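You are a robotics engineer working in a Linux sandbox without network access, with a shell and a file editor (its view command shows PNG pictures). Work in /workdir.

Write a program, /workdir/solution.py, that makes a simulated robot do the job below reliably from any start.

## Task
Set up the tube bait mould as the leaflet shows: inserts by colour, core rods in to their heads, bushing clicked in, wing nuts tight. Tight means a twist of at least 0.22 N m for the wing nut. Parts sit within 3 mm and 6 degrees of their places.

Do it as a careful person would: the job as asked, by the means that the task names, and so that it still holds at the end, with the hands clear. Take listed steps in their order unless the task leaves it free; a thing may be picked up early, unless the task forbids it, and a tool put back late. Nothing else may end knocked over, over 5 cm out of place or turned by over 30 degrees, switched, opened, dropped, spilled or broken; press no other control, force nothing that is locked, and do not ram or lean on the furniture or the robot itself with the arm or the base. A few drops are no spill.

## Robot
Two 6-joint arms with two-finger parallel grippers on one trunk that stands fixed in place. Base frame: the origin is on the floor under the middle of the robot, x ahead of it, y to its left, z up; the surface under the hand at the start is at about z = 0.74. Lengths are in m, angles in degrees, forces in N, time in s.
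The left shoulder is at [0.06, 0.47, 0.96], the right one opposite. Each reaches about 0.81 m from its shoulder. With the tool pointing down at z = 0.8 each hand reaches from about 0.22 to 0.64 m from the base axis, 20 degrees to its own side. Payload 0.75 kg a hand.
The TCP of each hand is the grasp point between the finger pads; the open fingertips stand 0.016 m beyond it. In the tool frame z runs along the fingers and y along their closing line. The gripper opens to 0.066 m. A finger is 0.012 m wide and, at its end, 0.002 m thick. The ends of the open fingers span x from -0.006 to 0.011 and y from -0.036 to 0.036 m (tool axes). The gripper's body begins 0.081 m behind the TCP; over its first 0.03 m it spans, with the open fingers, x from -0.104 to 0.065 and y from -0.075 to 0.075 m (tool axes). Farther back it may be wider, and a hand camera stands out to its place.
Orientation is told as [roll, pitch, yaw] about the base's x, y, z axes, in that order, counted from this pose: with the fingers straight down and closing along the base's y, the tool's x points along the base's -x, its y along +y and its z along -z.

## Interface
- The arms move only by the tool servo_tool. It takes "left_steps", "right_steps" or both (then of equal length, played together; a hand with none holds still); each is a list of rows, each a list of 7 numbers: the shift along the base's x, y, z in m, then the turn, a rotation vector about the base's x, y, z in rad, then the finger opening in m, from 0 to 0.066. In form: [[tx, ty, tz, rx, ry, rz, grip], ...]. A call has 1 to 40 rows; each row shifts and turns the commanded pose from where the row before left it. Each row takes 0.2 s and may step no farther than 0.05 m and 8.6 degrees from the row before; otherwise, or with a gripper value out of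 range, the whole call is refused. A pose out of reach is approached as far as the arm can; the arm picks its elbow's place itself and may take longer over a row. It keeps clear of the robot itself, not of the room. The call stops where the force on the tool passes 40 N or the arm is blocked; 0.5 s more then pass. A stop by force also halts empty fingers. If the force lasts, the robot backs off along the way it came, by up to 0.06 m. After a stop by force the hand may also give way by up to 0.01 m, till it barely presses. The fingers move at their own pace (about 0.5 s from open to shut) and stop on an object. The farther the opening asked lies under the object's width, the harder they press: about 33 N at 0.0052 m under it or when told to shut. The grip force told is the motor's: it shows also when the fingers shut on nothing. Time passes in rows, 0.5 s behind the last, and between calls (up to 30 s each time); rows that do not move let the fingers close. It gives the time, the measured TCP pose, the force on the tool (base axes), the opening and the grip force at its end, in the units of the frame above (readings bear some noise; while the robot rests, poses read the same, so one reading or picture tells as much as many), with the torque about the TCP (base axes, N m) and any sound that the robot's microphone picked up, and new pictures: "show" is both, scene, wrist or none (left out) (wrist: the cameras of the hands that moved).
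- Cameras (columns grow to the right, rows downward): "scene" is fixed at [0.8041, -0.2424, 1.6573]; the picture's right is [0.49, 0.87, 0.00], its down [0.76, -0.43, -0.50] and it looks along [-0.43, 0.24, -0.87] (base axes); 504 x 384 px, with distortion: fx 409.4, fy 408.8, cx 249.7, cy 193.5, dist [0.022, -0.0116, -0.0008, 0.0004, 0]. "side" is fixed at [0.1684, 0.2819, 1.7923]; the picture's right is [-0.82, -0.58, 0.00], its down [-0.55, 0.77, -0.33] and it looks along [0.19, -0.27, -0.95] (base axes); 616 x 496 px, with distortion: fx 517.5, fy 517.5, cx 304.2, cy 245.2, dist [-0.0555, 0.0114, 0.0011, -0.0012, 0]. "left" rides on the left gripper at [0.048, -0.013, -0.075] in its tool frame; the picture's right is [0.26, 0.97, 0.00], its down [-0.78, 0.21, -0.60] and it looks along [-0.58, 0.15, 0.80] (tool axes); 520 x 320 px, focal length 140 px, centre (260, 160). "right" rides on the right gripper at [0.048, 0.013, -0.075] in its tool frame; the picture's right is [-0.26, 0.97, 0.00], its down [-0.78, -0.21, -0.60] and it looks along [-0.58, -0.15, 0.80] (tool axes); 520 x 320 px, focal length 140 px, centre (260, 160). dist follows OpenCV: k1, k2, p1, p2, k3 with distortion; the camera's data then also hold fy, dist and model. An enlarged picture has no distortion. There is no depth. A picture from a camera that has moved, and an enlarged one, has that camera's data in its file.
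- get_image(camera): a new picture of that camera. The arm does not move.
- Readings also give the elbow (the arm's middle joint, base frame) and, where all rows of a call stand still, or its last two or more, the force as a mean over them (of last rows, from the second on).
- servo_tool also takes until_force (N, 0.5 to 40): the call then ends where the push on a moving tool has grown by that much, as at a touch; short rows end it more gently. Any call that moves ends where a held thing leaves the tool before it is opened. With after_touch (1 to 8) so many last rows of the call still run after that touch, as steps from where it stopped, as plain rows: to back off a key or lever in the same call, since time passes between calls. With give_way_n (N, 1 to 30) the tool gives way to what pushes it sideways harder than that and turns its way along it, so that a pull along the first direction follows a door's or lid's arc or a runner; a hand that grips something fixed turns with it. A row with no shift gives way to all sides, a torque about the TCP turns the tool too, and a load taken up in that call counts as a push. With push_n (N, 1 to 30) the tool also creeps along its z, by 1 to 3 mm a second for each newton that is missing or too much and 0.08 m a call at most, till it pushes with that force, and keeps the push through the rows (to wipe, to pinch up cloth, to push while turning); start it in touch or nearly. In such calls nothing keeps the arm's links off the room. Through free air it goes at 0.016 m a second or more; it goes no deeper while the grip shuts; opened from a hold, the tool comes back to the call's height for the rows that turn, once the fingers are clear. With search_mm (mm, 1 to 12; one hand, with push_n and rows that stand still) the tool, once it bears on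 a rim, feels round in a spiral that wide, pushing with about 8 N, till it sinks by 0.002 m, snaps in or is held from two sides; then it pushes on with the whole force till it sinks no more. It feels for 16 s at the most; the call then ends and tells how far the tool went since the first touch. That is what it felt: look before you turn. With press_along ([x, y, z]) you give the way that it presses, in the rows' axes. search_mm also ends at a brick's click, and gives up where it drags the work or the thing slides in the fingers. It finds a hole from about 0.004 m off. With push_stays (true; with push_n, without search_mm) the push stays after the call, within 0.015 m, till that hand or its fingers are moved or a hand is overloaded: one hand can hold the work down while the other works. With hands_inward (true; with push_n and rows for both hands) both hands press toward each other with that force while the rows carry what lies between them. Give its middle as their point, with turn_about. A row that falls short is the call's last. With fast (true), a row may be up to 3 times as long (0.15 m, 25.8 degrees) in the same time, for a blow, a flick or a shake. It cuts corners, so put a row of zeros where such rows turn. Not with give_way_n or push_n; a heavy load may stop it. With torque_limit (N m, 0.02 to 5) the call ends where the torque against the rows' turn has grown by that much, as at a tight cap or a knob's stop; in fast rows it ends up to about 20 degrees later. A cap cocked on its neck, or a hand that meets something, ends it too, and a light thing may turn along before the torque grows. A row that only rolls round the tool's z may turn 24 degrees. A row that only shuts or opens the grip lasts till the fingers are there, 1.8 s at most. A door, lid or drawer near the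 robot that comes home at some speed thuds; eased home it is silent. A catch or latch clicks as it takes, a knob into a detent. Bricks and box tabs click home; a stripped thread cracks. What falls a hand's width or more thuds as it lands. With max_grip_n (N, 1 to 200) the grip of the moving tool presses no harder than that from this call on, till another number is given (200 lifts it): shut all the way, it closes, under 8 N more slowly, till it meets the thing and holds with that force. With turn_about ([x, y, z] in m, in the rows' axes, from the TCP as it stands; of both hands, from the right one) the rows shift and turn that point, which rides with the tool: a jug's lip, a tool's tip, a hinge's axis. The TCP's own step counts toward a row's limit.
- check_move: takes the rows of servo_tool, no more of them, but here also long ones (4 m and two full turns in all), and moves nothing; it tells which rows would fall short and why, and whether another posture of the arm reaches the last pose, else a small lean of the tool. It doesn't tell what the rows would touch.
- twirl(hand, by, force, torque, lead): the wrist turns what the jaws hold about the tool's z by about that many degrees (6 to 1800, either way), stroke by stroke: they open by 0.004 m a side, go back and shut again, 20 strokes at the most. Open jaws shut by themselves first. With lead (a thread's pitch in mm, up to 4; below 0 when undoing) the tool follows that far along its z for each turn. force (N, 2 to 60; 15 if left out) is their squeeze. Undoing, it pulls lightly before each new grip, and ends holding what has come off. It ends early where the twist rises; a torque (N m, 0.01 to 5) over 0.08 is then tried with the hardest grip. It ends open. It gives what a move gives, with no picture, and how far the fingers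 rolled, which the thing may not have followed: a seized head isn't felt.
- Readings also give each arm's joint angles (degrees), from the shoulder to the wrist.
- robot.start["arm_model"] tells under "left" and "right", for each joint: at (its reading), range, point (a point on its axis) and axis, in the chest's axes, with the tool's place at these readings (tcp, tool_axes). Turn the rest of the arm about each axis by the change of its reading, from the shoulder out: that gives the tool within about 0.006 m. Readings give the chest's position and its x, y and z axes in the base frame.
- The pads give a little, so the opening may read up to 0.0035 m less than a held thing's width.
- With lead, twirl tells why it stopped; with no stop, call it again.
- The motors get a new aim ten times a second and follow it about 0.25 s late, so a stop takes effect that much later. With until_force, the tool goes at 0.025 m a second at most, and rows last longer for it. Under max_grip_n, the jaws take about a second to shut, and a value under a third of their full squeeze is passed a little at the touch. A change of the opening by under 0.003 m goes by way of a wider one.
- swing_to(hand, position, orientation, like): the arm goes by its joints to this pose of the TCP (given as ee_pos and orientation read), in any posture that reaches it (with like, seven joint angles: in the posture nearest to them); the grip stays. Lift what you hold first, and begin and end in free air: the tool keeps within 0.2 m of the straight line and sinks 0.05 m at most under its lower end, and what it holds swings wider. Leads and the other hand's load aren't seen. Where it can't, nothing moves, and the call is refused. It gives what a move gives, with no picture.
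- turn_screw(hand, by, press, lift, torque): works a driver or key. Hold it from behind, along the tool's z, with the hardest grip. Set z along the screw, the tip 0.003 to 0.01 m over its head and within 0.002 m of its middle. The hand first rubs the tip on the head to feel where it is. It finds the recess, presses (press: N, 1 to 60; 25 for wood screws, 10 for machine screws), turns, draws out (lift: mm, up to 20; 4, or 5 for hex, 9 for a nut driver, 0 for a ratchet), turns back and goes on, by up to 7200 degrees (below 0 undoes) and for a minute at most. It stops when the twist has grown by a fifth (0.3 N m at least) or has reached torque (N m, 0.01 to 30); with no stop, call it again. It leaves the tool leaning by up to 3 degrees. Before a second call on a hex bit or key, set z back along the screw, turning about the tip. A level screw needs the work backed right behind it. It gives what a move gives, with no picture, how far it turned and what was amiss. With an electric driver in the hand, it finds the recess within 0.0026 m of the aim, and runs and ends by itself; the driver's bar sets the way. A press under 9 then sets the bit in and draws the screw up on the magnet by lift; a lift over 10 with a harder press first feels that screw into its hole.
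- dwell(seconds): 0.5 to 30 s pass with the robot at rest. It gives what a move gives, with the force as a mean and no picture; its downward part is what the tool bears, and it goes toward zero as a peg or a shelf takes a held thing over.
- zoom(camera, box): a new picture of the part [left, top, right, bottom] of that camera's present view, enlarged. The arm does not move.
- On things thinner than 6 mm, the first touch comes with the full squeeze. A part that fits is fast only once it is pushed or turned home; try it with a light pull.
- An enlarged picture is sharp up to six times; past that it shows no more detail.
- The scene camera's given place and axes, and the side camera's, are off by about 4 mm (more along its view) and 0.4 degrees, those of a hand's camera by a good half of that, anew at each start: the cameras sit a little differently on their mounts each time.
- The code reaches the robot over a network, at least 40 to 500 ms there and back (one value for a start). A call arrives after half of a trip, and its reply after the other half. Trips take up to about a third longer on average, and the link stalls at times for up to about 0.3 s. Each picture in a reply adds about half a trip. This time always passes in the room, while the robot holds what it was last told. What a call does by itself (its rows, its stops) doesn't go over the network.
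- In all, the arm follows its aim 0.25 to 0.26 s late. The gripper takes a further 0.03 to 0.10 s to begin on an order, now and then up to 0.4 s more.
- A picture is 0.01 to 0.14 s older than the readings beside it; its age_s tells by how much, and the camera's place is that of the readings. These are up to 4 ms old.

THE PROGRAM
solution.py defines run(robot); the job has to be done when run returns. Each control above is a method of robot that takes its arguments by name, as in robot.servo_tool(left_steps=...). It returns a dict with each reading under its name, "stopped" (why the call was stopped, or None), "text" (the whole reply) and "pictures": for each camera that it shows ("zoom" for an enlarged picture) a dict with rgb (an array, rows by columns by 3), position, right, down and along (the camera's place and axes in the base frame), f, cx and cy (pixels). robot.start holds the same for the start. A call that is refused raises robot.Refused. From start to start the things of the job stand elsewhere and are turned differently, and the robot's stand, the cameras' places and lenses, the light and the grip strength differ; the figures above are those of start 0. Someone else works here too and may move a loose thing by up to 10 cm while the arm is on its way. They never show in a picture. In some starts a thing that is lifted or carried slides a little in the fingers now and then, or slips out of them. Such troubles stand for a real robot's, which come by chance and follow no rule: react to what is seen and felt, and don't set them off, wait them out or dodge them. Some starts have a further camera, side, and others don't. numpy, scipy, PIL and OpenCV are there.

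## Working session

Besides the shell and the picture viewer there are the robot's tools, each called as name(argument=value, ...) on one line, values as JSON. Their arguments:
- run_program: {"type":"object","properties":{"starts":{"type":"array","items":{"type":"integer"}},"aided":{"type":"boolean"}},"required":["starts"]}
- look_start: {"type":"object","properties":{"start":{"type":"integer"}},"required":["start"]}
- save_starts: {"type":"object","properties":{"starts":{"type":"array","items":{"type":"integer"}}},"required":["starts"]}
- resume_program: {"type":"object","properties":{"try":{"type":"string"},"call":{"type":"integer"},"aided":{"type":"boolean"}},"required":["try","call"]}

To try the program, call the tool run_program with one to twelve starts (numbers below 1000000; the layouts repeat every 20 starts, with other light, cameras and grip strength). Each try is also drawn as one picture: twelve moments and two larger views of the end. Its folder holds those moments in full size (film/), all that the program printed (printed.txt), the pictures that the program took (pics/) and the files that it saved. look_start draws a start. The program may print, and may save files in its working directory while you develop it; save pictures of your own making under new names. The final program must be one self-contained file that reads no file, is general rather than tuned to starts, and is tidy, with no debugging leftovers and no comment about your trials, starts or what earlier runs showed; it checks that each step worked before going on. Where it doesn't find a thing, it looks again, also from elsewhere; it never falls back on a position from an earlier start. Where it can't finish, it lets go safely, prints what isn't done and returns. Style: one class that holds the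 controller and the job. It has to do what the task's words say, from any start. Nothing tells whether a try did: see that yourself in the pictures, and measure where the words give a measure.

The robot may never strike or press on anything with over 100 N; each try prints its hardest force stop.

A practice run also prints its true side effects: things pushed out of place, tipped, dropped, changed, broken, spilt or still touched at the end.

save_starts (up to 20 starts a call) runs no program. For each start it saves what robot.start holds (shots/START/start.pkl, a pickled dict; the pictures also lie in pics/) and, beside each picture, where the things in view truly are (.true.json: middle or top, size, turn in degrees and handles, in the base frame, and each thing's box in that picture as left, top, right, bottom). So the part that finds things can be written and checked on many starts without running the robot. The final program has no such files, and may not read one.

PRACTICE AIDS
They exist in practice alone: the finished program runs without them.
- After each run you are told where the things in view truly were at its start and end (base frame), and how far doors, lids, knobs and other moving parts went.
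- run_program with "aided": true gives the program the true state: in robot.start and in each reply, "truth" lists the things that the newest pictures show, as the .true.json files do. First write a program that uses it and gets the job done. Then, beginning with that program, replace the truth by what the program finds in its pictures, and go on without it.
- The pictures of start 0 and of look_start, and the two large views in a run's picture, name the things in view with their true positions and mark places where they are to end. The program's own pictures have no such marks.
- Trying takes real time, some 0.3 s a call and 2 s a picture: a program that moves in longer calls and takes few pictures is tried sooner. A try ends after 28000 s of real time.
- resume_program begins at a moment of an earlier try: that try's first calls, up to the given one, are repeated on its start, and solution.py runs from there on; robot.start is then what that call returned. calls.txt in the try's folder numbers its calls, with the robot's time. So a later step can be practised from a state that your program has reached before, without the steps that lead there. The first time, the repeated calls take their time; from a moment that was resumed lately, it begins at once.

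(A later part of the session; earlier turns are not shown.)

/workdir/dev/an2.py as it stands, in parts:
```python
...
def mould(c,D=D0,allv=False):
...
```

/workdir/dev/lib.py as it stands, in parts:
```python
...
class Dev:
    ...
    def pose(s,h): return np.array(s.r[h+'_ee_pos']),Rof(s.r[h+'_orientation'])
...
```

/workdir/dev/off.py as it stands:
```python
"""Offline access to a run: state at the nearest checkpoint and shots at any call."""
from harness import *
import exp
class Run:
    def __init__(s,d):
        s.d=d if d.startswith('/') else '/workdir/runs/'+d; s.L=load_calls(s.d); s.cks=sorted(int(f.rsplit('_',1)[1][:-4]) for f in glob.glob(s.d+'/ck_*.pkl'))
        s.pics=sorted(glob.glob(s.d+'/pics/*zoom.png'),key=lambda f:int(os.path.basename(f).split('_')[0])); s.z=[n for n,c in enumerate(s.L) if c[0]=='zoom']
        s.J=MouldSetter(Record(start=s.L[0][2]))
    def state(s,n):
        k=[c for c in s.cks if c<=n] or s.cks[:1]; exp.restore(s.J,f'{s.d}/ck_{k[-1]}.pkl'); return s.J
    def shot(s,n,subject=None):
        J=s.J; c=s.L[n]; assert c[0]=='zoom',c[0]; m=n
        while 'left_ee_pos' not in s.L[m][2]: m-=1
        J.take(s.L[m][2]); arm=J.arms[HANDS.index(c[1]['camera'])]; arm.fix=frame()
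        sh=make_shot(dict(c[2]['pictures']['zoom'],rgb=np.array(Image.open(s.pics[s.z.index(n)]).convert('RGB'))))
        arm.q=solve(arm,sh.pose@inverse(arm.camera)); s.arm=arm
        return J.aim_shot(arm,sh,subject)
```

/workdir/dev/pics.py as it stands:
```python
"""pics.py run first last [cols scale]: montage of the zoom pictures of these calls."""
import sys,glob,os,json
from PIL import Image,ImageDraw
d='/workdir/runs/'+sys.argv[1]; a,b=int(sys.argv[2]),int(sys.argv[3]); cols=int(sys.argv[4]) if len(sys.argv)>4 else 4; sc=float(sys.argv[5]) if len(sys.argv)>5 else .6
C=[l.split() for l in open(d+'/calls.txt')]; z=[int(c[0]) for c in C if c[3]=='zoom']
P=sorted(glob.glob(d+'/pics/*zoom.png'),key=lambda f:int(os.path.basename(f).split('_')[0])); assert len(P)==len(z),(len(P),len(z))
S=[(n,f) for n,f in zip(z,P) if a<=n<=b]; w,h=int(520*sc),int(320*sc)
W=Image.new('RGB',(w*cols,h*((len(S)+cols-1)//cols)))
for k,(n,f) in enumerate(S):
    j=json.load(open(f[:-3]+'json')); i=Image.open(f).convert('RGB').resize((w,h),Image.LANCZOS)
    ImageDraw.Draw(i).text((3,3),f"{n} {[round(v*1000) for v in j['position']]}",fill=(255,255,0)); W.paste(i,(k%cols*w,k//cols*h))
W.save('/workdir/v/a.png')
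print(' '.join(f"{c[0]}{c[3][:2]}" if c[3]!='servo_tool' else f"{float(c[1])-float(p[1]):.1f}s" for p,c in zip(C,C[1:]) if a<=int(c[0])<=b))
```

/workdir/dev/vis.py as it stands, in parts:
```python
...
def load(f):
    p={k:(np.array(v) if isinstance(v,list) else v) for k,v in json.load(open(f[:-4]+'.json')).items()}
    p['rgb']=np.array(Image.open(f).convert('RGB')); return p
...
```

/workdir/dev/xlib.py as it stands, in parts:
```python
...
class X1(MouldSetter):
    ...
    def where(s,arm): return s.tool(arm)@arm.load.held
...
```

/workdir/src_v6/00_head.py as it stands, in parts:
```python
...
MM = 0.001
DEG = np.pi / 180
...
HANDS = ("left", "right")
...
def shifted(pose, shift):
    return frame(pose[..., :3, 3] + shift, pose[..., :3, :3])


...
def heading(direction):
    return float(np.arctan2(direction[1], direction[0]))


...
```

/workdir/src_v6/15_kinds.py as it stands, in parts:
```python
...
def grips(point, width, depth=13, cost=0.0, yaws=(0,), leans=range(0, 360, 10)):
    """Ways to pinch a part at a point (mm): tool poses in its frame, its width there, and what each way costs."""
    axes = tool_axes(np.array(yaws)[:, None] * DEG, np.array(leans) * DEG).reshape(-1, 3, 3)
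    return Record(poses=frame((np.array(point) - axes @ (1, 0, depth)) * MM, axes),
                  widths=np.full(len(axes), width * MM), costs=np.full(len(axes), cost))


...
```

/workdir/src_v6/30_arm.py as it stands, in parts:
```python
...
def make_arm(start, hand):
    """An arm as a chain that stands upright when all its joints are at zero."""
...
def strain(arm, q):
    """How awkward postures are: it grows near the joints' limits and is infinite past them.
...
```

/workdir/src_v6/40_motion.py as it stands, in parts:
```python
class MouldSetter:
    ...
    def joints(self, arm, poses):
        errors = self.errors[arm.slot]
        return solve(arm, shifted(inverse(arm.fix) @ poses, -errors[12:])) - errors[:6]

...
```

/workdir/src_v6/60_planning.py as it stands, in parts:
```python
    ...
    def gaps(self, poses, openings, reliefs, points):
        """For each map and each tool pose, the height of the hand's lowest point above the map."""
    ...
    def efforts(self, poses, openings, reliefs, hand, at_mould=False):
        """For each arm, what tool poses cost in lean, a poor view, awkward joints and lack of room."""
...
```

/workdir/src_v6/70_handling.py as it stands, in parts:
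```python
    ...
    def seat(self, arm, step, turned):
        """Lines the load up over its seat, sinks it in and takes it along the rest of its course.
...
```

View /workdir/v/a.png

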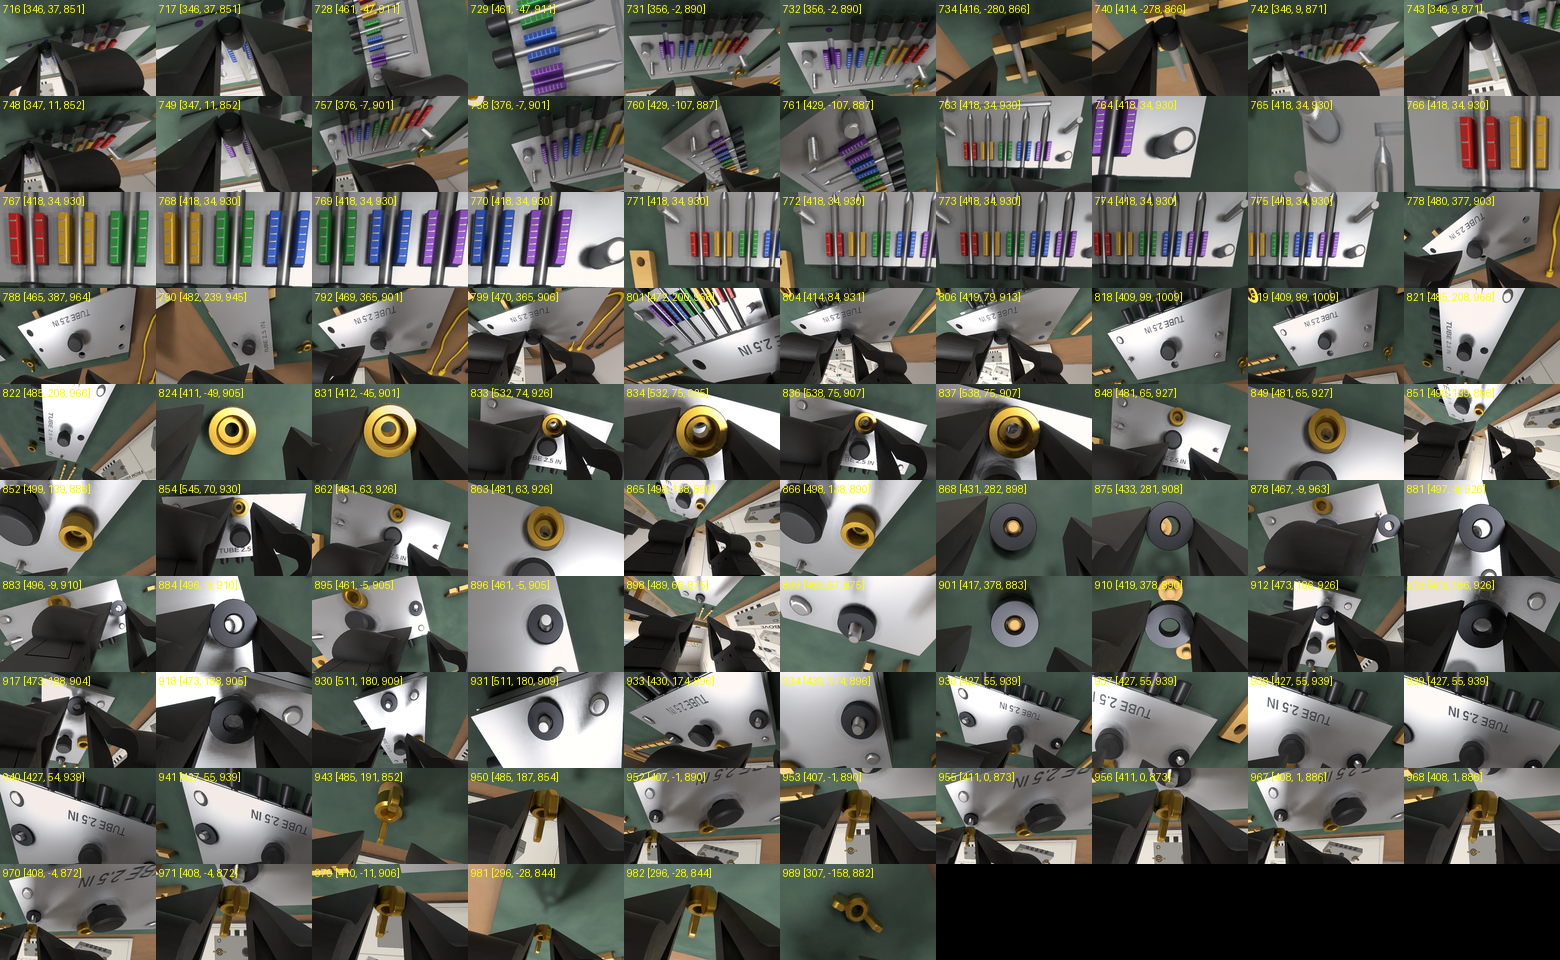

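run_program(starts=[221,223,224,226,228,229,231,234,236,237])

```text
start 221: the program ran to its end; ended at 1986 s after 1030 calls; force stops 0; side effects: none; picture: runs/040_start221/film.png
truly, at the start (base frame, m): guide pin middle [0.537, -0.005, 0.766], turned -33.0 degrees; guide pin middle [0.312, 0.342, 0.766], turned -63.0 degrees; red skirt insert middle [0.379, -0.276, 0.759], turned -136.0 degrees; core rod middle [0.475, -0.19, 0.765], turned -90.0 degrees; gold skirt insert middle [0.394, -0.371, 0.759], turned -54.0 degrees; core rod middle [0.475, -0.228, 0.765], turned -90.0 degrees; green skirt insert middle [0.276, -0.179, 0.759], turned -46.0 degrees; core rod middle [0.475, -0.266, 0.765], turned -90.0 degrees; blue skirt insert middle [0.31, -0.307, 0.759], turned 110.0 degrees; core rod middle [0.475, -0.304, 0.765], turned -90.0 degrees; purple skirt insert middle [0.354, -0.225, 0.759], turned 144.0 degrees; core rod middle [0.475, -0.342, 0.765], turned -90.0 degrees; tube mould lid middle [0.485, 0.29, 0.784], turned -90.0 degrees; clamp washer middle [0.36, 0.225, 0.761], turned -90.0 degrees; clamp washer middle [0.36, 0.275, 0.761], turned -90.0 degrees; sprue bushing middle [0.425, -0.132, 0.762], turned -101.0 degrees
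truly, at the end (base frame, m): guide pin middle [0.398, -0.083, 0.778], turned 12.0 degrees; guide pin middle [0.47, 0.086, 0.778], turned 78.0 degrees; red skirt insert middle [0.408, 0.058, 0.775], turned 89.0 degrees; core rod middle [0.409, 0.058, 0.777], turned -91.0 degrees; gold skirt insert middle [0.407, 0.03, 0.775], turned 89.0 degrees; core rod middle [0.409, 0.03, 0.777], turned -91.0 degrees; green skirt insert middle [0.407, 0.002, 0.775], turned 89.0 degrees; core rod middle [0.409, 0.002, 0.777], turned -91.0 degrees; blue skirt insert middle [0.407, -0.026, 0.775], turned -91.0 degrees; core rod middle [0.408, -0.026, 0.777], turned -91.0 degrees; purple skirt insert middle [0.406, -0.054, 0.775], turned 89.0 degrees; core rod middle [0.408, -0.054, 0.777], turned -91.0 degrees; tube mould lid middle [0.434, 0.002, 0.798], turned -91.0 degrees; clamp washer middle [0.432, -0.083, 0.792], turned 142.0 degrees; clamp washer middle [0.434, 0.087, 0.792], turned -91.0 degrees; sprue bushing middle [0.468, 0.001, 0.79], turned 113.0 degrees
The wing nut is tight at 0.42 N m.
The wing nut is tight at 0.41 N m.
The mould is set up.

start 223: the program ran to its end; ended at 2620 s after 1432 calls; force stops 0; side effects: none; picture: runs/040_start223/film.png
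truly, at the start (base frame, m): guide pin middle [0.368, 0.523, 0.755], turned -129.0 degrees; guide pin middle [0.31, 0.086, 0.766], turned -109.0 degrees; red skirt insert middle [0.355, -0.184, 0.759], turned 154.0 degrees; core rod middle [0.525, -0.09, 0.765], turned -90.0 degrees; gold skirt insert middle [0.341, -0.285, 0.759], turned -153.0 degrees; core rod middle [0.525, -0.128, 0.765], turned -90.0 degrees; green skirt insert middle [0.415, -0.1, 0.759], turned -90.0 degrees; core rod middle [0.525, -0.166, 0.765], turned -90.0 degrees; blue skirt insert middle [0.393, -0.24, 0.759], turned -166.0 degrees; core rod middle [0.525, -0.204, 0.765], turned -90.0 degrees; purple skirt insert middle [0.345, -0.135, 0.759], turned -161.0 degrees; core rod middle [0.525, -0.242, 0.765], turned -90.0 degrees; tube mould lid middle [0.535, 0.39, 0.784], turned -90.0 degrees; clamp washer middle [0.41, 0.325, 0.761], turned -90.0 degrees; clamp washer middle [0.41, 0.375, 0.761], turned -90.0 degrees; sprue bushing middle [0.394, 0.009, 0.762], turned -77.0 degrees
truly, at the end (base frame, m): guide pin middle [0.516, 0.187, 0.778], turned -54.0 degrees; guide pin middle [0.445, 0.017, 0.778], turned -124.0 degrees; core rod middle [0.456, 0.158, 0.777], turned -90.0 degrees; gold skirt insert middle [0.453, 0.13, 0.775], turned 90.0 degrees; core rod middle [0.456, 0.13, 0.777], turned -90.0 degrees; core rod middle [0.455, 0.102, 0.777], turned -90.0 degrees; blue skirt insert middle [0.453, 0.074, 0.775], turned 90.0 degrees; core rod middle [0.456, 0.073, 0.777], turned -91.0 degrees; purple skirt insert middle [0.453, 0.046, 0.775], turned -90.0 degrees; core rod middle [0.455, 0.046, 0.777], turned -89.0 degrees; tube mould lid middle [0.481, 0.102, 0.798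], turned -90.0 degrees; clamp washer middle [0.48, 0.017, 0.792], turned 0.0 degrees; clamp washer middle [0.481, 0.187, 0.792], turned -89.0 degrees; sprue bushing middle [0.515, 0.102, 0.79], turned 11.0 degrees; wing nut middle [0.481, 0.187, 0.805], turned 153.0 degrees; wing nut middle [0.48, 0.017, 0.805], turned 38.0 degrees
Trying again: the guide pin does not go in.
Trying again: the guide pin does not go in.
The wing nut is tight at 0.40 N m.
Trying again: the wing nut is not on its stud.
The wing nut is tight at 0.52 N m.
The mould is set up.

start 224: the program ran to its end; ended at 2101 s after 1293 calls; force stops 0; side effects: none; picture: runs/040_start224/film.png
truly, at the start (base frame, m): guide pin middle [0.6, 0.143, 0.766], turned 63.0 degrees; guide pin middle [0.64, 0.296, 0.746], turned 91.0 degrees; red skirt insert middle [0.415, -0.23, 0.759], turned -90.0 degrees; core rod middle [0.525, -0.14, 0.765], turned -90.0 degrees; gold skirt insert middle [0.396, -0.282, 0.759], turned 87.0 degrees; core rod middle [0.525, -0.178, 0.765], turned -90.0 degrees; green skirt insert middle [0.349, -0.131, 0.759], turned 19.0 degrees; core rod middle [0.525, -0.216, 0.765], turned -90.0 degrees; blue skirt insert middle [0.321, -0.253, 0.759], turned 30.0 degrees; core rod middle [0.525, -0.254, 0.765], turned -90.0 degrees; purple skirt insert middle [0.301, -0.163, 0.759], turned 153.0 degrees; core rod middle [0.525, -0.292, 0.765], turned -90.0 degrees; tube mould lid middle [0.535, 0.34, 0.784], turned -90.0 degrees; clamp washer middle [0.41, 0.275, 0.761], turned -90.0 degrees; clamp washer middle [0.41, 0.325, 0.761], turned -90.0 degrees; sprue bushing middle [0.378, -0.036, 0.762], turned -87.0 degrees
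truly, at the end (base frame, m): guide pin middle [0.448, -0.035, 0.778], turned 56.0 degrees; guide pin middle [0.516, 0.135, 0.778], turned -146.0 degrees; red skirt insert middle [0.454, 0.106, 0.775], turned -90.0 degrees; core rod middle [0.457, 0.106, 0.777], turned -89.0 degrees; core rod middle [0.457, 0.078, 0.777], turned -89.0 degrees; green skirt insert middle [0.455, 0.05, 0.775], turned 91.0 degrees; core rod middle [0.457, 0.05, 0.777], turned -89.0 degrees; blue skirt insert middle [0.455, 0.022, 0.775], turned 90.0 degrees; core rod middle [0.457, 0.022, 0.777], turned -89.0 degrees; purple skirt insert middle [0.455, -0.006, 0.775], turned -89.0 degrees; core rod middle [0.458, -0.006, 0.777], turned -89.0 degrees; tube mould lid middle [0.482, 0.05, 0.798], turned -89.0 degrees; clamp washer middle [0.483, -0.034, 0.792], turned -55.0 degrees; clamp washer middle [0.481, 0.136, 0.792], turned -68.0 degrees; sprue bushing middle [0.516, 0.05, 0.79], turned -71.0 degrees; wing nut middle [0.481, 0.135, 0.805], turned 64.0 degrees
The wing nut is tight at 0.43 N m.
The wing nut is tight at 0.42 N m.
The mould is set up.

start 226: the program ran to its end; ended at 1854 s after 1146 calls; force stops 0; side effects: none; picture: runs/040_start226/film.png
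truly, at the start (base frame, m): guide pin middle [0.348, 0.151, 0.766], turned 38.0 degrees; guide pin middle [0.654, -0.034, 0.766], turned 123.0 degrees; red skirt insert middle [0.465, -0.28, 0.759], turned -90.0 degrees; core rod middle [0.575, -0.19, 0.765], turned -90.0 degrees; gold skirt insert middle [0.445, -0.424, 0.75], turned 77.0 degrees; core rod middle [0.575, -0.228, 0.765], turned -90.0 degrees; green skirt insert middle [0.347, -0.208, 0.759], turned -34.0 degrees; core rod middle [0.575, -0.266, 0.765], turned -90.0 degrees; blue skirt insert middle [0.396, -0.343, 0.759], turned 148.0 degrees; core rod middle [0.575, -0.304, 0.765], turned -90.0 degrees; purple skirt insert middle [0.394, -0.254, 0.759], turned 12.0 degrees; core rod middle [0.575, -0.342, 0.765], turned -90.0 degrees; tube mould lid middle [0.585, 0.29, 0.784], turned -90.0 degrees; clamp washer middle [0.46, 0.225, 0.761], turned -90.0 degrees; clamp washer middle [0.46, 0.275, 0.761], turned -90.0 degrees; sprue bushing middle [0.503, -0.161, 0.762], turned -71.0 degrees
truly, at the end (base frame, m): guide pin middle [0.565, 0.084, 0.778], turned 146.0 degrees; guide pin middle [0.497, -0.087, 0.778], turned 169.0 degrees; red skirt insert middle [0.504, 0.055, 0.775], turned 91.0 degrees; core rod middle [0.506, 0.054, 0.777], turned -89.0 degrees; gold skirt insert middle [0.504, 0.026, 0.775], turned -89.0 degrees; core rod middle [0.506, 0.026, 0.777], turned -89.0 degrees; green skirt insert middle [0.504, -0.001, 0.775], turned 91.0 degrees; core rod middle [0.506, -0.002, 0.777], turned -89.0 degrees; blue skirt insert middle [0.505, -0.03, 0.775], turned -89.0 degrees; core rod middle [0.507, -0.03, 0.777], turned -90.0 degrees; purple skirt insert middle [0.505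, -0.057, 0.775], turned 91.0 degrees; core rod middle [0.507, -0.058, 0.777], turned -89.0 degrees; tube mould lid middle [0.531, -0.002, 0.798], turned -90.0 degrees; clamp washer middle [0.533, -0.086, 0.792], turned 143.0 degrees; clamp washer middle [0.53, 0.083, 0.792], turned -16.0 degrees; sprue bushing middle [0.565, -0.001, 0.79], turned -179.0 degrees
Trying again: the core rod is not where it was.
Trying again: the fingers missed the washer.
The wing nut is tight at 0.39 N m.
The wing nut is tight at 0.54 N m.
The mould is set up.

start 228: the program ran to its end; ended at 1695 s after 1024 calls; force stops 0; side effects: none; picture: runs/040_start228/film.png
truly, at the start (base frame, m): guide pin middle [0.528, 0.064, 0.766], turned 111.0 degrees; guide pin middle [0.442, 0.394, 0.766], turned 61.0 degrees; red skirt insert middle [0.365, -0.28, 0.759], turned -90.0 degrees; core rod middle [0.475, -0.191, 0.765], turned -90.0 degrees; gold skirt insert middle [0.341, -0.371, 0.759], turned -173.0 degrees; core rod middle [0.475, -0.229, 0.765], turned -90.0 degrees; green skirt insert middle [0.377, -0.208, 0.759], turned 148.0 degrees; core rod middle [0.475, -0.267, 0.765], turned -90.0 degrees; blue skirt insert middle [0.297, -0.308, 0.759], turned 90.0 degrees; core rod middle [0.475, -0.305, 0.765], turned -90.0 degrees; purple skirt insert middle [0.313, -0.227, 0.759], turned -90.0 degrees; core rod middle [0.475, -0.343, 0.765], turned -90.0 degrees; tube mould lid middle [0.554, 0.286, 0.772], turned -4.0 degrees; clamp washer middle [0.36, 0.225, 0.761], turned -90.0 degrees; clamp washer middle [0.36, 0.275, 0.761], turned -90.0 degrees; sprue bushing middle [0.282, -0.165, 0.762], turned -36.0 degrees
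truly, at the end (base frame, m): guide pin middle [0.399, -0.083, 0.778], turned 60.0 degrees; guide pin middle [0.468, 0.087, 0.778], turned 79.0 degrees; red skirt insert middle [0.406, 0.058, 0.775], turned -90.0 degrees; core rod middle [0.408, 0.058, 0.777], turned -90.0 degrees; core rod middle [0.408, 0.03, 0.777], turned -90.0 degrees; green skirt insert middle [0.406, 0.002, 0.775], turned -90.0 degrees; core rod middle [0.409, 0.002, 0.777], turned -90.0 degrees; blue skirt insert middle [0.407, -0.026, 0.775], turned -90.0 degrees; core rod middle [0.409, -0.026, 0.777], turned -90.0 degrees; purple skirt insert middle [0.407, -0.054, 0.775], turned -90.0 degrees; core rod middle [0.409, -0.054, 0.777], turned -90.0 degrees; tube mould lid middle [0.434, 0.002, 0.798], turned -90.0 degrees; clamp washer middle [0.434, -0.083, 0.792], turned 166.0 degrees; clamp washer middle [0.433, 0.087, 0.792], turned -97.0 degrees; sprue bushing middle [0.468, 0.003, 0.79], turned 52.0 degrees; wing nut middle [0.432, 0.087, 0.805], turned 68.0 degrees
The wing nut is tight at 0.48 N m.
The wing nut is tight at 0.52 N m.
The mould is set up.

start 229: the program ran to its end; ended at 2621 s after 1414 calls; force stops 1, the hardest at 41 N; side effects: none; picture: runs/040_start229/film.png
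truly, at the start (base frame, m): guide pin middle [0.494, 0.26, 0.766], turned -101.0 degrees; guide pin middle [0.378, 0.124, 0.766], turned -79.0 degrees; red skirt insert middle [0.437, -0.228, 0.759], turned -55.0 degrees; core rod middle [0.575, -0.14, 0.765], turned -90.0 degrees; gold skirt insert middle [0.435, -0.305, 0.759], turned -177.0 degrees; core rod middle [0.575, -0.178, 0.765], turned -90.0 degrees; green skirt insert middle [0.384, -0.146, 0.759], turned 23.0 degrees; core rod middle [0.575, -0.216, 0.765], turned -90.0 degrees; blue skirt insert middle [0.375, -0.248, 0.759], turned 158.0 degrees; core rod middle [0.575, -0.254, 0.765], turned -90.0 degrees; purple skirt insert middle [0.447, -0.166, 0.759], turned 140.0 degrees; core rod middle [0.575, -0.292, 0.765], turned -90.0 degrees; tube mould lid middle [0.585, 0.34, 0.784], turned -90.0 degrees; clamp washer middle [0.46, 0.275, 0.761], turned -90.0 degrees; clamp washer middle [0.46, 0.325, 0.761], turned -90.0 degrees; sprue bushing middle [0.415, -0.082, 0.762], turned 83.0 degrees
truly, at the end (base frame, m): guide pin middle [0.569, 0.147, 0.778], turned 143.0 degrees; guide pin middle [0.558, -0.037, 0.778], turned 8.0 degrees; red skirt insert middle [0.52, 0.099, 0.775], turned 109.0 degrees; core rod middle [0.522, 0.099, 0.777], turned -71.0 degrees; gold skirt insert middle [0.529, 0.072, 0.775], turned -71.0 degrees; core rod middle [0.531, 0.073, 0.777], turned -71.0 degrees; green skirt insert middle [0.538, 0.046, 0.775], turned 109.0 degrees; core rod middle [0.539, 0.047, 0.777], turned -71.0 degrees; blue skirt insert middle [0.547, 0.02, 0.775], turned -71.0 degrees; core rod middle [0.548, 0.02, 0.777], turned -71.0 degrees; purple skirt insert middle [0.556, -0.007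, 0.775], turned 109.0 degrees; core rod middle [0.556, -0.007, 0.777], turned -72.0 degrees; tube mould lid middle [0.564, 0.055, 0.798], turned -71.0 degrees; clamp washer middle [0.592, -0.025, 0.792], turned 175.0 degrees; clamp washer middle [0.536, 0.135, 0.792], turned -124.0 degrees; sprue bushing middle [0.596, 0.066, 0.79], turned 137.0 degrees
Trying again: the fingers do not get round the wing nut.
Trying again: the wing nut is not on its stud.
Trying again: the wing nut is stuck.
Trying again: the right arm stopped: stopped in row 4 (right hand): the force on the tool passed its limit at 41 N (the readings are from after the stop); the commanded pose is now the measured one.
Trying again: the fingers do not get round the wing nut.
Trying again: the right arm stopped: out of reach.
The wing nut is tight at 0.47 N m.
The wing nut is tight at 0.42 N m.
The mould is set up.

start 231: the program ran to its end; ended at 2353 s after 1190 calls; force stops 0; side effects: none; picture: runs/040_start231/film.png
truly, at the start (base frame, m): guide pin middle [0.485, 0.365, 0.766], turned -139.0 degrees; guide pin middle [0.509, -0.134, 0.766], turned -24.0 degrees; red skirt insert middle [0.469, -0.312, 0.759], turned 47.0 degrees; core rod middle [0.575, -0.19, 0.765], turned -90.0 degrees; gold skirt insert middle [0.395, -0.373, 0.759], turned 123.0 degrees; core rod middle [0.575, -0.228, 0.765], turned -90.0 degrees; green skirt insert middle [0.438, -0.193, 0.759], turned -11.0 degrees; core rod middle [0.575, -0.266, 0.765], turned -90.0 degrees; blue skirt insert middle [0.419, -0.33, 0.759], turned -5.0 degrees; core rod middle [0.575, -0.304, 0.765], turned -90.0 degrees; purple skirt insert middle [0.423, -0.24, 0.759], turned 134.0 degrees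; core rod middle [0.575, -0.342, 0.765], turned -90.0 degrees; tube mould lid middle [0.585, 0.29, 0.784], turned -90.0 degrees; clamp washer middle [0.46, 0.225, 0.761], turned -90.0 degrees; clamp washer middle [0.46, 0.275, 0.761], turned -90.0 degrees; sprue bushing middle [0.355, -0.115, 0.762], turned 85.0 degrees
truly, at the end (base frame, m): guide pin middle [0.568, 0.089, 0.778], turned 103.0 degrees; guide pin middle [0.502, -0.082, 0.778], turned 35.0 degrees; red skirt insert middle [0.507, 0.059, 0.775], turned -89.0 degrees; core rod middle [0.509, 0.059, 0.777], turned -89.0 degrees; gold skirt insert middle [0.508, 0.031, 0.775], turned -89.0 degrees; core rod middle [0.509, 0.031, 0.777], turned -89.0 degrees; green skirt insert middle [0.508, 0.003, 0.775], turned 91.0 degrees; core rod middle [0.51, 0.003, 0.777], turned -89.0 degrees; blue skirt insert middle [0.509, -0.025, 0.775], turned 91.0 degrees; core rod middle [0.51, -0.025, 0.777], turned -89.0 degrees; purple skirt insert middle [0.51, -0.053, 0.775], turned -89.0 degrees; core rod middle [0.511, -0.053, 0.777], turned -89.0 degrees; tube mould lid middle [0.535, 0.004, 0.798], turned -89.0 degrees; clamp washer middle [0.537, -0.081, 0.792], turned 99.0 degrees; clamp washer middle [0.534, 0.088, 0.792], turned -24.0 degrees; sprue bushing middle [0.569, 0.004, 0.79], turned 132.0 degrees
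The wing nut is tight at 0.42 N m.
The wing nut is tight at 0.46 N m.
The mould is set up.

start 234: the program ran to its end; ended at 1377 s after 777 calls; force stops 0; side effects: none; picture: runs/040_start234/film.png
truly, at the start (base frame, m): guide pin middle [0.401, -0.089, 0.766], turned -102.0 degrees; guide pin middle [0.363, -0.068, 0.766], turned 38.0 degrees; red skirt insert middle [0.412, -0.304, 0.759], turned -91.0 degrees; core rod middle [0.575, -0.19, 0.765], turned -90.0 degrees; gold skirt insert middle [0.437, -0.379, 0.759], turned -155.0 degrees; core rod middle [0.575, -0.228, 0.765], turned -90.0 degrees; green skirt insert middle [0.378, -0.169, 0.759], turned 0.0 degrees; core rod middle [0.575, -0.266, 0.765], turned -90.0 degrees; blue skirt insert middle [0.495, -0.346, 0.759], turned 2.0 degrees; core rod middle [0.575, -0.304, 0.765], turned -90.0 degrees; purple skirt insert middle [0.381, -0.224, 0.759], turned 47.0 degrees; core rod middle [0.575, -0.342, 0.765], turned -90.0 degrees; tube mould lid middle [0.585, 0.29, 0.784], turned -90.0 degrees; clamp washer middle [0.46, 0.225, 0.761], turned -90.0 degrees; clamp washer middle [0.46, 0.275, 0.761], turned -90.0 degrees; sprue bushing middle [0.352, -0.114, 0.762], turned 66.0 degrees
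truly, at the end (base frame, m): guide pin middle [0.5, -0.086, 0.778], turned 147.0 degrees; guide pin middle [0.568, 0.084, 0.778], turned 57.0 degrees; red skirt insert middle [0.507, 0.055, 0.775], turned 91.0 degrees; core rod middle [0.508, 0.055, 0.777], turned -90.0 degrees; gold skirt insert middle [0.507, 0.027, 0.775], turned -90.0 degrees; core rod middle [0.509, 0.027, 0.777], turned -90.0 degrees; green skirt insert middle [0.507, -0.001, 0.775], turned 90.0 degrees; core rod middle [0.509, -0.001, 0.777], turned -90.0 degrees; blue skirt insert middle [0.507, -0.029, 0.775], turned 91.0 degrees; core rod middle [0.509, -0.029, 0.777], turned -90.0 degrees; purple skirt insert middle [0.507, -0.057, 0.775], turned 90.0 degrees; core rod middle [0.509, -0.057, 0.777], turned -90.0 degrees; tube mould lid middle [0.534, -0.001, 0.798], turned -90.0 degrees; clamp washer middle [0.46, 0.225, 0.761], turned -90.0 degrees; clamp washer middle [0.46, 0.275, 0.761], turned -90.0 degrees; sprue bushing middle [0.352, -0.114, 0.762], turned 66.0 degrees
Trying again: no way to take the bushing.
Trying again: no way to take the bushing.
Trying again: no way to take the bushing.
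Trying again: no way to take the bushing.
Trying again: no way to take the bushing.
Trying again: no way to take the bushing.
Trying again: no way to take the bushing.
Trying again: no way to take the bushing.
Trying again: no way to take the bushing.
Trying again: no way to take the bushing.
Trying again: no way to take the bushing.
Trying again: no way to take the bushing.
Giving up: too much went wrong.
Not done: bushing, washer, washer, wing nut, wing nut.

start 236: the program ran to its end; ended at 1923 s after 1157 calls; force stops 0; side effects: none; picture: runs/040_start236/film.png
truly, at the start (base frame, m): guide pin middle [0.59, 0.235, 0.755], turned -46.0 degrees; guide pin middle [0.416, 0.132, 0.766], turned -128.0 degrees; red skirt insert middle [0.397, -0.257, 0.759], turned -120.0 degrees; core rod middle [0.476, -0.19, 0.765], turned -90.0 degrees; gold skirt insert middle [0.391, -0.391, 0.759], turned 165.0 degrees; core rod middle [0.476, -0.228, 0.765], turned -90.0 degrees; green skirt insert middle [0.332, -0.188, 0.759], turned -55.0 degrees; core rod middle [0.476, -0.266, 0.765], turned -90.0 degrees; blue skirt insert middle [0.311, -0.294, 0.759], turned -4.0 degrees; core rod middle [0.476, -0.304, 0.765], turned -90.0 degrees; purple skirt insert middle [0.34, -0.238, 0.759], turned -168.0 degrees; core rod middle [0.476, -0.342, 0.765], turned -90.0 degrees; tube mould lid middle [0.485, 0.29, 0.784], turned -90.0 degrees; clamp washer middle [0.36, 0.225, 0.761], turned -90.0 degrees; clamp washer middle [0.36, 0.275, 0.761], turned -90.0 degrees; sprue bushing middle [0.274, -0.084, 0.762], turned 3.0 degrees
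truly, at the end (base frame, m): guide pin middle [0.468, 0.085, 0.778], turned 170.0 degrees; guide pin middle [0.398, -0.084, 0.778], turned -78.0 degrees; red skirt insert middle [0.407, 0.056, 0.775], turned 89.0 degrees; core rod middle [0.408, 0.056, 0.777], turned -90.0 degrees; gold skirt insert middle [0.407, 0.029, 0.775], turned -90.0 degrees; core rod middle [0.408, 0.028, 0.777], turned -90.0 degrees; green skirt insert middle [0.406, 0.001, 0.775], turned 90.0 degrees; core rod middle [0.408, 0.0, 0.777], turned -90.0 degrees; blue skirt insert middle [0.406, -0.027, 0.775], turned 90.0 degrees; core rod middle [0.408, -0.028, 0.777], turned -90.0 degrees; purple skirt insert middle [0.406, -0.055, 0.775], turned 90.0 degrees; core rod middle [0.408, -0.056, 0.777], turned -90.0 degrees; tube mould lid middle [0.433, 0.001, 0.798], turned -90.0 degrees; clamp washer middle [0.433, -0.084, 0.792], turned -175.0 degrees; clamp washer middle [0.433, 0.086, 0.792], turned -84.0 degrees; sprue bushing middle [0.467, 0.0, 0.79], turned -154.0 degrees
Trying again: the fingers missed the insert.
Trying again: the bushing does not go in.
Trying again: the bushing left the fingers.
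The wing nut is tight at 0.41 N m.
The wing nut is tight at 0.45 N m.
The mould is set up.

start 237: the program ran to its end; ended at 2532 s after 1253 calls; force stops 0; side effects: none; picture: runs/040_start237/film.png
truly, at the start (base frame, m): guide pin middle [0.549, -0.043, 0.766], turned -130.0 degrees; guide pin middle [0.543, -0.115, 0.766], turned 62.0 degrees; red skirt insert middle [0.375, -0.266, 0.759], turned 163.0 degrees; core rod middle [0.475, -0.19, 0.765], turned -90.0 degrees; gold skirt insert middle [0.368, -0.41, 0.754], turned 15.0 degrees; core rod middle [0.475, -0.228, 0.765], turned -90.0 degrees; green skirt insert middle [0.403, -0.218, 0.759], turned 46.0 degrees; core rod middle [0.475, -0.266, 0.765], turned -90.0 degrees; blue skirt insert middle [0.269, -0.32, 0.759], turned 167.0 degrees; core rod middle [0.475, -0.304, 0.765], turned -90.0 degrees; purple skirt insert middle [0.305, -0.239, 0.759], turned -148.0 degrees; core rod middle [0.475, -0.342, 0.765], turned -90.0 degrees; tube mould lid middle [0.485, 0.29, 0.784], turned -90.0 degrees; clamp washer middle [0.36, 0.225, 0.761], turned -90.0 degrees; clamp washer middle [0.36, 0.275, 0.761], turned -90.0 degrees; sprue bushing middle [0.437, -0.137, 0.762], turned 55.0 degrees
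truly, at the end (base frame, m): guide pin middle [0.47, 0.084, 0.778], turned 53.0 degrees; guide pin middle [0.394, -0.083, 0.778], turned 99.0 degrees; red skirt insert middle [0.407, 0.058, 0.775], turned 88.0 degrees; core rod middle [0.409, 0.057, 0.777], turned -92.0 degrees; gold skirt insert middle [0.406, 0.03, 0.775], turned 88.0 degrees; core rod middle [0.408, 0.03, 0.777], turned -92.0 degrees; green skirt insert middle [0.405, 0.002, 0.775], turned -92.0 degrees; core rod middle [0.407, 0.002, 0.777], turned -92.0 degrees; blue skirt insert middle [0.404, -0.026, 0.775], turned -92.0 degrees; core rod middle [0.406, -0.026, 0.777], turned -92.0 degrees; purple skirt insert middle [0.403, -0.054, 0.775], turned 88.0 degrees; core rod middle [0.405, -0.054, 0.777], turned -92.0 degrees; tube mould lid middle [0.432, 0.0, 0.798], turned -92.0 degrees; clamp washer middle [0.428, -0.085, 0.792], turned -89.0 degrees; clamp washer middle [0.435, 0.086, 0.792], turned -98.0 degrees; sprue bushing middle [0.466, -0.001, 0.79], turned -94.0 degrees
Trying again: the wing nut is not on its stud.
The wing nut is tight at 0.51 N m.
The wing nut is tight at 0.40 N m.
The mould is set up.
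```

```bash
cd /workdir; python dev/pics.py 040_start234 715 777 8 0.36 | cut -c1-300
```

```text
1.4s 1.3s 1.5s 1.4s 1.4s 1.5s 5.8s 5.9s 1.6s 2.2s 2.2s 726zo 727zo 3.8s 729zo 730zo 5.7s 4.7s 733zo 4.4s 735zo 3.3s 737zo 3.8s 739zo 3.0s 741zo 4.4s 743zo 2.8s 745zo 4.5s 747zo 3.3s 749zo 3.8s 751zo 3.3s 753zo 3.8s 755zo 3.1s 757zo 4.4s 759zo 4.0s 761zo 4.3s 763zo 4.0s 765zo 3.9s 767zo 2.7s 769zo 4.
```

View /workdir/v/a.png

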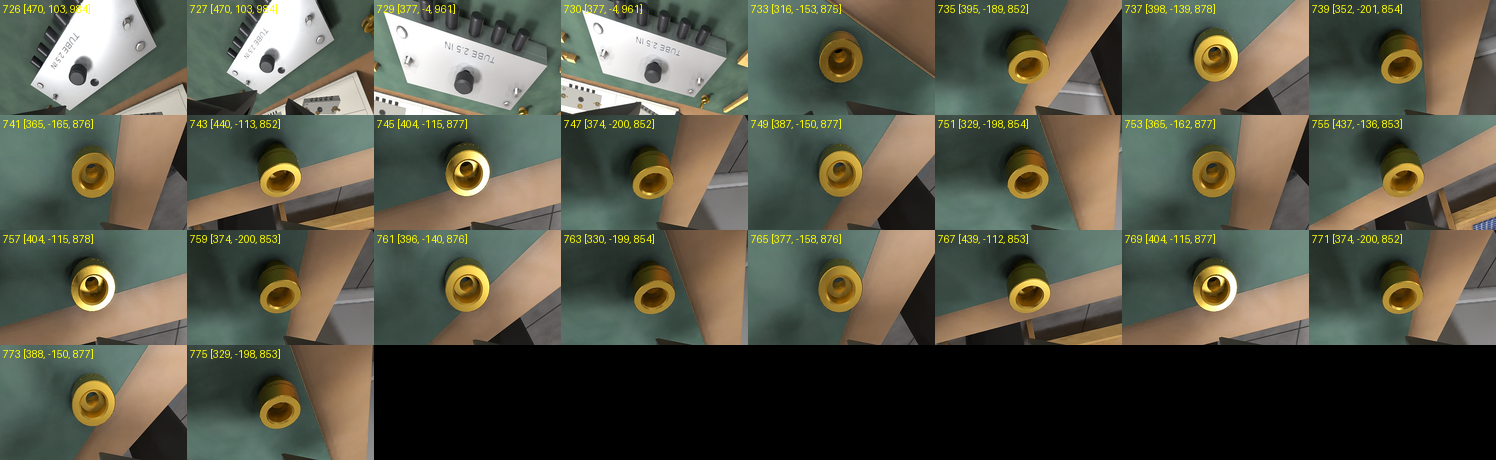

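View /workdir/runs/040_start234/film/11_1377s.png

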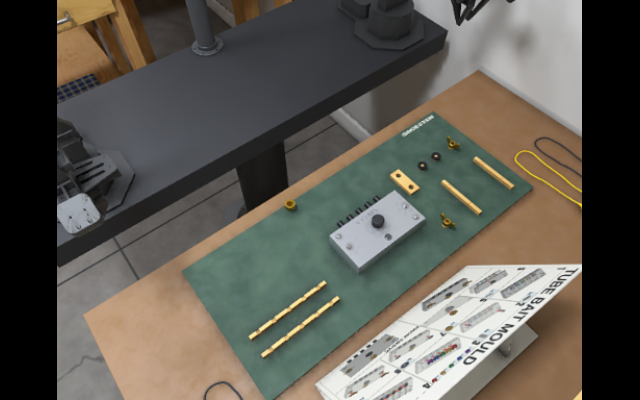

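save_starts(starts=[234,229,202,226,231])

```text
shots/234: start.pkl, pics/000_scene.true.json, pics/000_right.true.json, pics/000_left.true.json, pics/000_side.true.json
shots/229: start.pkl, pics/000_scene.true.json, pics/000_right.true.json, pics/000_left.true.json, pics/000_side.true.json
shots/202: start.pkl, pics/000_scene.true.json, pics/000_right.true.json, pics/000_left.true.json, pics/000_side.true.json
shots/226: start.pkl, pics/000_scene.true.json, pics/000_right.true.json, pics/000_left.true.json, pics/000_side.true.json
shots/231: start.pkl, pics/000_scene.true.json, pics/000_right.true.json, pics/000_left.true.json, pics/000_side.true.json
```

```bash
cd /workdir; ls -d runs/*start154 runs/*start174 runs/*start14; ls runs/037_start174/*.pkl; grep -n -A14 "DONE 12" runs/037_start174/log.txt | cut -c1-200; grep -n " mat " runs/037_start174/log.txt; grep -h -A30 "DONE 12" runs/03[3-7]*/log.txt | grep -A6 "PICK bushing" | grep -E "SEAT"
```

```text
runs/034_start154
runs/035_start154
runs/036_start14
runs/037_start174
runs/037_start174/calls.pkl
runs/037_start174/ck_1103.pkl
runs/037_start174/ck_1249.pkl
runs/037_start174/ck_245.pkl
runs/037_start174/ck_275.pkl
runs/037_start174/ck_304.pkl
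runs/037_start174/ck_351.pkl
runs/037_start174/ck_406.pkl
runs/037_start174/ck_440.pkl
runs/037_start174/ck_468.pkl
runs/037_start174/ck_500.pkl
runs/037_start174/ck_546.pkl
runs/037_start174/ck_595.pkl
runs/037_start174/ck_627.pkl
runs/037_start174/ck_656.pkl
runs/037_start174/ck_683.pkl
runs/037_start174/ck_728.pkl
runs/037_start174/ck_834.pkl
runs/037_start174/ck_901.pkl
runs/037_start174/ck_931.pkl
runs/037_start174/start.pkl
239:[728] DONE 12 lid
240-[728] CHECKPOINT 1232.3 cpu 183 08:28:25
241-[728]    misfit [-216.  -114.6  -28.8]mm [0.87 1.59 0.  ]deg
242-[728] PICK bushing left [ 355.  -112.9  761.8] cam 59 yaw -88 tilt -2
243-[731]    match 0.68 [-0.8 -1.8  1.1]mm [-0.92 -1.56  0.04]deg
244-[736]    load [0.68, 0.67, 0.65, 0.55] [-0.3 -0.3 -0.8]mm [ 0.12 -0.51 -0.22]deg w 23.8
245-[736] LAY left [380.5   2.  764. ] cam -31 yaw 180 tilt -0
246-[739]    load [0.64, 0.67, 0.64, 0.59] [-1.2  0.2  1.5]mm [-0.   -0.7  -0.01]deg w 23.8
247-[741]    settle left [1.2 0.3 2.3] calls 2
248-[748] examine bushing True 0.66>0.35>0.70 n8 [385.9  -2.6 763.3] moved [ 5.9 -4.1  1.1] z [-0.93 -0.14  0.35] tint [0.48 0.51]
249-[748]    misfit [-184.2   -4.4  -26.9]mm [ 14.1  -68.24   0.  ]deg
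250-[748] PICK bushing left [385.9  -2.6 763.3] cam -10 yaw -172 tilt -0
251-[751]    match 0.71 [ 0.2 -0.  -0.5]mm [-0.01 -0.01 -0.14]deg
252-[756]    load [0.69, 0.69, 0.66, 0.6] [-1.6 -0.5  0. ]mm [ 0.18 -0.06 -0.34]deg w 23.7
253-[756] LAY left [380.5   2.  764. ] cam -30 yaw 180 tilt -0
41:[245] mat [[333.2, 400.6], [341.7, -397.6], [680.6, -394.0], [672.1, 404.2]]
[666] SEAT right cam -30 yaw 180 tilt 0
[938] SEAT left cam -21 yaw 180 tilt -0
[818] SEAT right cam -40 yaw -180 tilt 0
[846] SEAT left cam 30 yaw -0 tilt 0
[752] SEAT right cam -50 yaw 180 tilt -0
[700] SEAT right cam -20 yaw 179 tilt 0
[651] SEAT right cam -21 yaw -180 tilt 0
[834] SEAT left cam -50 yaw -180 tilt -0
[816] SEAT left cam -20 yaw 180 tilt -0
[736] SEAT left cam 29 yaw 0 tilt -0
[877] SEAT left cam 29 yaw -0 tilt 0
[765] SEAT left cam 61 yaw 1 tilt -0
[819] SEAT left cam 59 yaw -0 tilt 0
[711] SEAT left cam -10 yaw 180 tilt 1
[704] SEAT right cam -22 yaw -164 tilt 2
[800] SEAT left cam 20 yaw -0 tilt -0
[811] SEAT left cam 10 yaw -15 tilt -0
[728] SEAT left cam 29 yaw 0 tilt -0
[660] SEAT right cam -20 yaw 180 tilt -0
[787] SEAT left cam -20 yaw 180 tilt -0
[735] SEAT right cam -21 yaw 179 tilt 0
[796] SEAT left cam 60 yaw 0 tilt 0
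[872] SEAT right cam -21 yaw 179 tilt -0
```

```bash
cd /workdir/dev; sed -n '253,300p' ../runs/037_start174/log.txt | grep -E "PICK|LAY|SEAT|PRESS|PRINT|examine|sink" | cut -c1-170; cat > t55.py <<'E'
from off import *
for s in [234,229,202,226,231]+list(range(20)):
    try: st=pickle.load(open(f'/workdir/shots/{s}/start.pkl','rb'))
    except Exception: continue
    if s>20 or s<3: print(s,[mm(make_arm(st,h).shoulder).tolist() for h in HANDS], mm(make_arm(st,'left').links[:,2]))
R=Run('037_start174'); J=R.state(728); step=J.steps[13]; K=step.kind; t=step.thing
print([mm(a.shoulder) for a in J.arms], (J.errors[:6]/DEG).round(1),(J.errors[15:21]/DEG).round(1))
reliefs=J.reliefs(t)
P=(J.mould.pose@step.seat@K.course[0]@K.fits)[:,None]@K.grips.poses
for a,arm in enumerate(J.arms):
    C=J.efforts(P,K.grips.widths+4*MM,reliefs,J.hand,True)[a]
    for g in list(range(30,36))+list(range(0,7)):
        p=P[:,g]; s0=strain(arm,J.joints(arm,p)); s1=strain(arm,J.joints(arm,shifted(p,.05*Z))); gap=J.gaps(p,.029,reliefs[:1],J.hand)[0]
        ok=np.isfinite(s0+s1)
        print(arm.name,g*10-360*(g>18),[(round(heading(-p[k,:3,0])/DEG),round(s0[k]+s1[k],1),round(gap[k]/MM),round(C[k,g],1)) for k in np.where(ok)[0]])
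E
python t55.py | sed 's/np.float64//g'
```

```text
[756] LAY left [380.5   2.  764. ] cam -30 yaw 180 tilt -0
[767] examine bushing True 0.70>0.67>0.67 n3 [380.6   1.3 763.7] moved [-0.  -0.4  0.6] z [-1.  0. -0.] tint [0.43 0.49]
[767] PICK bushing left [380.6   1.3 763.7] cam -30 yaw 180 tilt -0
[776] LAY left [380.5   2.  764. ] cam -30 yaw 180 tilt -0
[788] examine bushing True 0.67>0.67>0.67 n3 [379.4   1.3 763.5] moved [ 0.5 -0.3  1.7] z [-1. -0. -0.] tint [0.44 0.49]
[788] PICK bushing left [379.4   1.3 763.5] cam -30 yaw -180 tilt 0
[796] SEAT left cam 60 yaw 0 tilt 0
[808]    sink [0.0, 0.3, 9.1] (3, 0.5, -0.0, 5.2) (3, 0.3, 0.1, 0.8)
[816] examine bushing True 0.67>0.70>0.70 n3 [570.9   2.4 791.7] moved [ 0.1 -0.2  1.2] z [-0.  0.  1.] tint [0.39 0.41]
[816] PRESS bushing
[834] examine bushing True 0.70>0.70>0.70 n4 [571.    2.6 790.5] moved [ 0.1  0.2 -1.3] z [0.01 0.   1.  ] tint [0.4  0.41]
[834] PICK washer left [460.8 226.3 762.6] cam -1 yaw 0 tilt -0
[844] LAY left [376.   54.  753.8] cam 0 yaw -0 tilt 1
[855] examine washer True 0.81>0.76>0.76 n2 [376.4  52.6 754. ] moved [0.3 0.1 0.6] z [-0.   -0.04  1.  ] tint [-0.03 -0.04]
[855] PICK washer right [376.4  52.6 754. ] cam -21 yaw -151 tilt -2
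[863] PRINT Trying again: the fingers missed the washer.
[869] examine washer True 0.76>0.33>0.78 n2 [379.3  45.7 753.3] moved [ 2.4 -6.  -0.4] z [0.02 0.02 1.  ] tint [-0.03 -0.03]
[869] PICK washer right [379.3  45.7 753.3] cam -19 yaw -90 tilt -1
234 [[60.0, 470.0, 960.0], [60.0, -470.0, 960.0]] [  0.  300.  300.    0.    0.  199.7]
229 [[60.0, 470.0, 959.9], [60.0, -470.0, 959.9]] [  0.  300.  300.    0.    0.  199.7]
202 [[60.0, 469.8, 960.1], [60.0, -470.2, 960.1]] [  0.  300.  300.    0.    0.  199.8]
226 [[60.1, 469.9, 959.9], [60.1, -470.1, 959.9]] [  0.  300.  300.1   0.    0.  199.7]
231 [[59.9, 470.1, 960.0], [59.9, -469.9, 960.0]] [  0.  300.  300.1   0.    0.  199.7]
0 [[60.1, 469.8, 960.1], [60.1, -470.2, 960.1]] [  0.  300.  300.    0.    0.  199.8]
1 [[60.0, 470.0, 960.0], [60.0, -470.0, 960.0]] [  0.  300.  300.    0.    0.  199.7]
2 [[60.0, 470.2, 960.1], [60.0, -469.8, 960.1]] [  0.  300.  300.    0.    0.  199.7]
[array([ 60. , 470.2, 960. ]), array([  60. , -469.8,  960. ])] [ 0.9 -0.3  0.3 -2.   0.3 -0.5] [ 0.1 -0.2 -0.1  1.5 -1.1  0.1]
left -60 [(105, (0.1), -18, (inf)), (120, (1.1), -18, (inf)), (150, (1.9), -17, (inf)), (165, (0.2), -15, (inf))]
left -50 [(105, (0.2), -18, (inf)), (120, (0.8), -16, (inf)), (150, (1.3), -13, (inf)), (165, (0.1), -11, (inf))]
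left -40 [(105, (1.5), -16, (inf)), (120, (0.2), -14, (inf)), (150, (0.4), -10, (inf)), (165, (0.8), -6, (inf))]
left -30 [(120, (4.2), -12, (inf)), (150, (4.1), -6, (inf))]
left -20 []
left -10 []
left 0 []
left 10 []
left 20 []
left 30 [(-60, (4.4), -17, (inf)), (-45, (2.6), -14, (inf)), (-30, (3.5), -8, (inf))]
left 40 [(-75, (1.7), -16, (inf)), (-60, (0.2), -19, (inf)), (-45, (0.2), -17, (inf)), (-30, (0.2), -13, (inf)), (-15, (0.9), -7, (inf))]
left 50 [(-75, (0.2), -20, (inf)), (-60, (0.8), -21, (inf)), (-30, (1.2), -16, (inf)), (-15, (0.1), -12, (inf))]
left 60 [(0, (1.6), 4, (9.3)), (-75, (0.1), -22, (inf)), (-60, (1.1), -22, (inf)), (-30, (1.9), -20, (inf)), (-15, (0.2), -17, (inf))]
right -60 [(-165, (0.2), -16, (inf)), (-150, (1.7), -17, (inf)), (-120, (1.0), -33, (inf)), (-105, (0.2), -18, (inf))]
right -50 [(-165, (0.1), -10, (inf)), (-150, (1.0), -13, (inf)), (-120, (0.6), -16, (inf)), (-105, (0.4), -16, (inf))]
right -40 [(-165, (1.1), -6, (inf)), (-150, (0.5), -10, (inf)), (-120, (0.3), -14, (inf)), (-105, (2.2), -10, (inf))]
right -30 [(-150, (5.4), -6, (inf))]
right -20 []
right -10 []
right 0 []
right 10 []
right 20 []
right 30 [(45, (3.8), -14, (inf))]
right 40 [(15, (1.3), -7, (inf)), (30, (0.2), -13, (inf)), (45, (0.2), -17, (inf)), (60, (0.3), -19, (inf)), (75, (2.5), -16, (inf))]
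right 50 [(15, (0.1), -12, (inf)), (30, (1.0), -16, (inf)), (60, (0.6), -21, (inf)), (75, (0.4), -20, (inf))]
right 60 [(15, (0.2), -17, (inf)), (30, (1.7), -20, (inf)), (60, (1.0), -22, (inf)), (75, (0.2), -21, (inf))]
```

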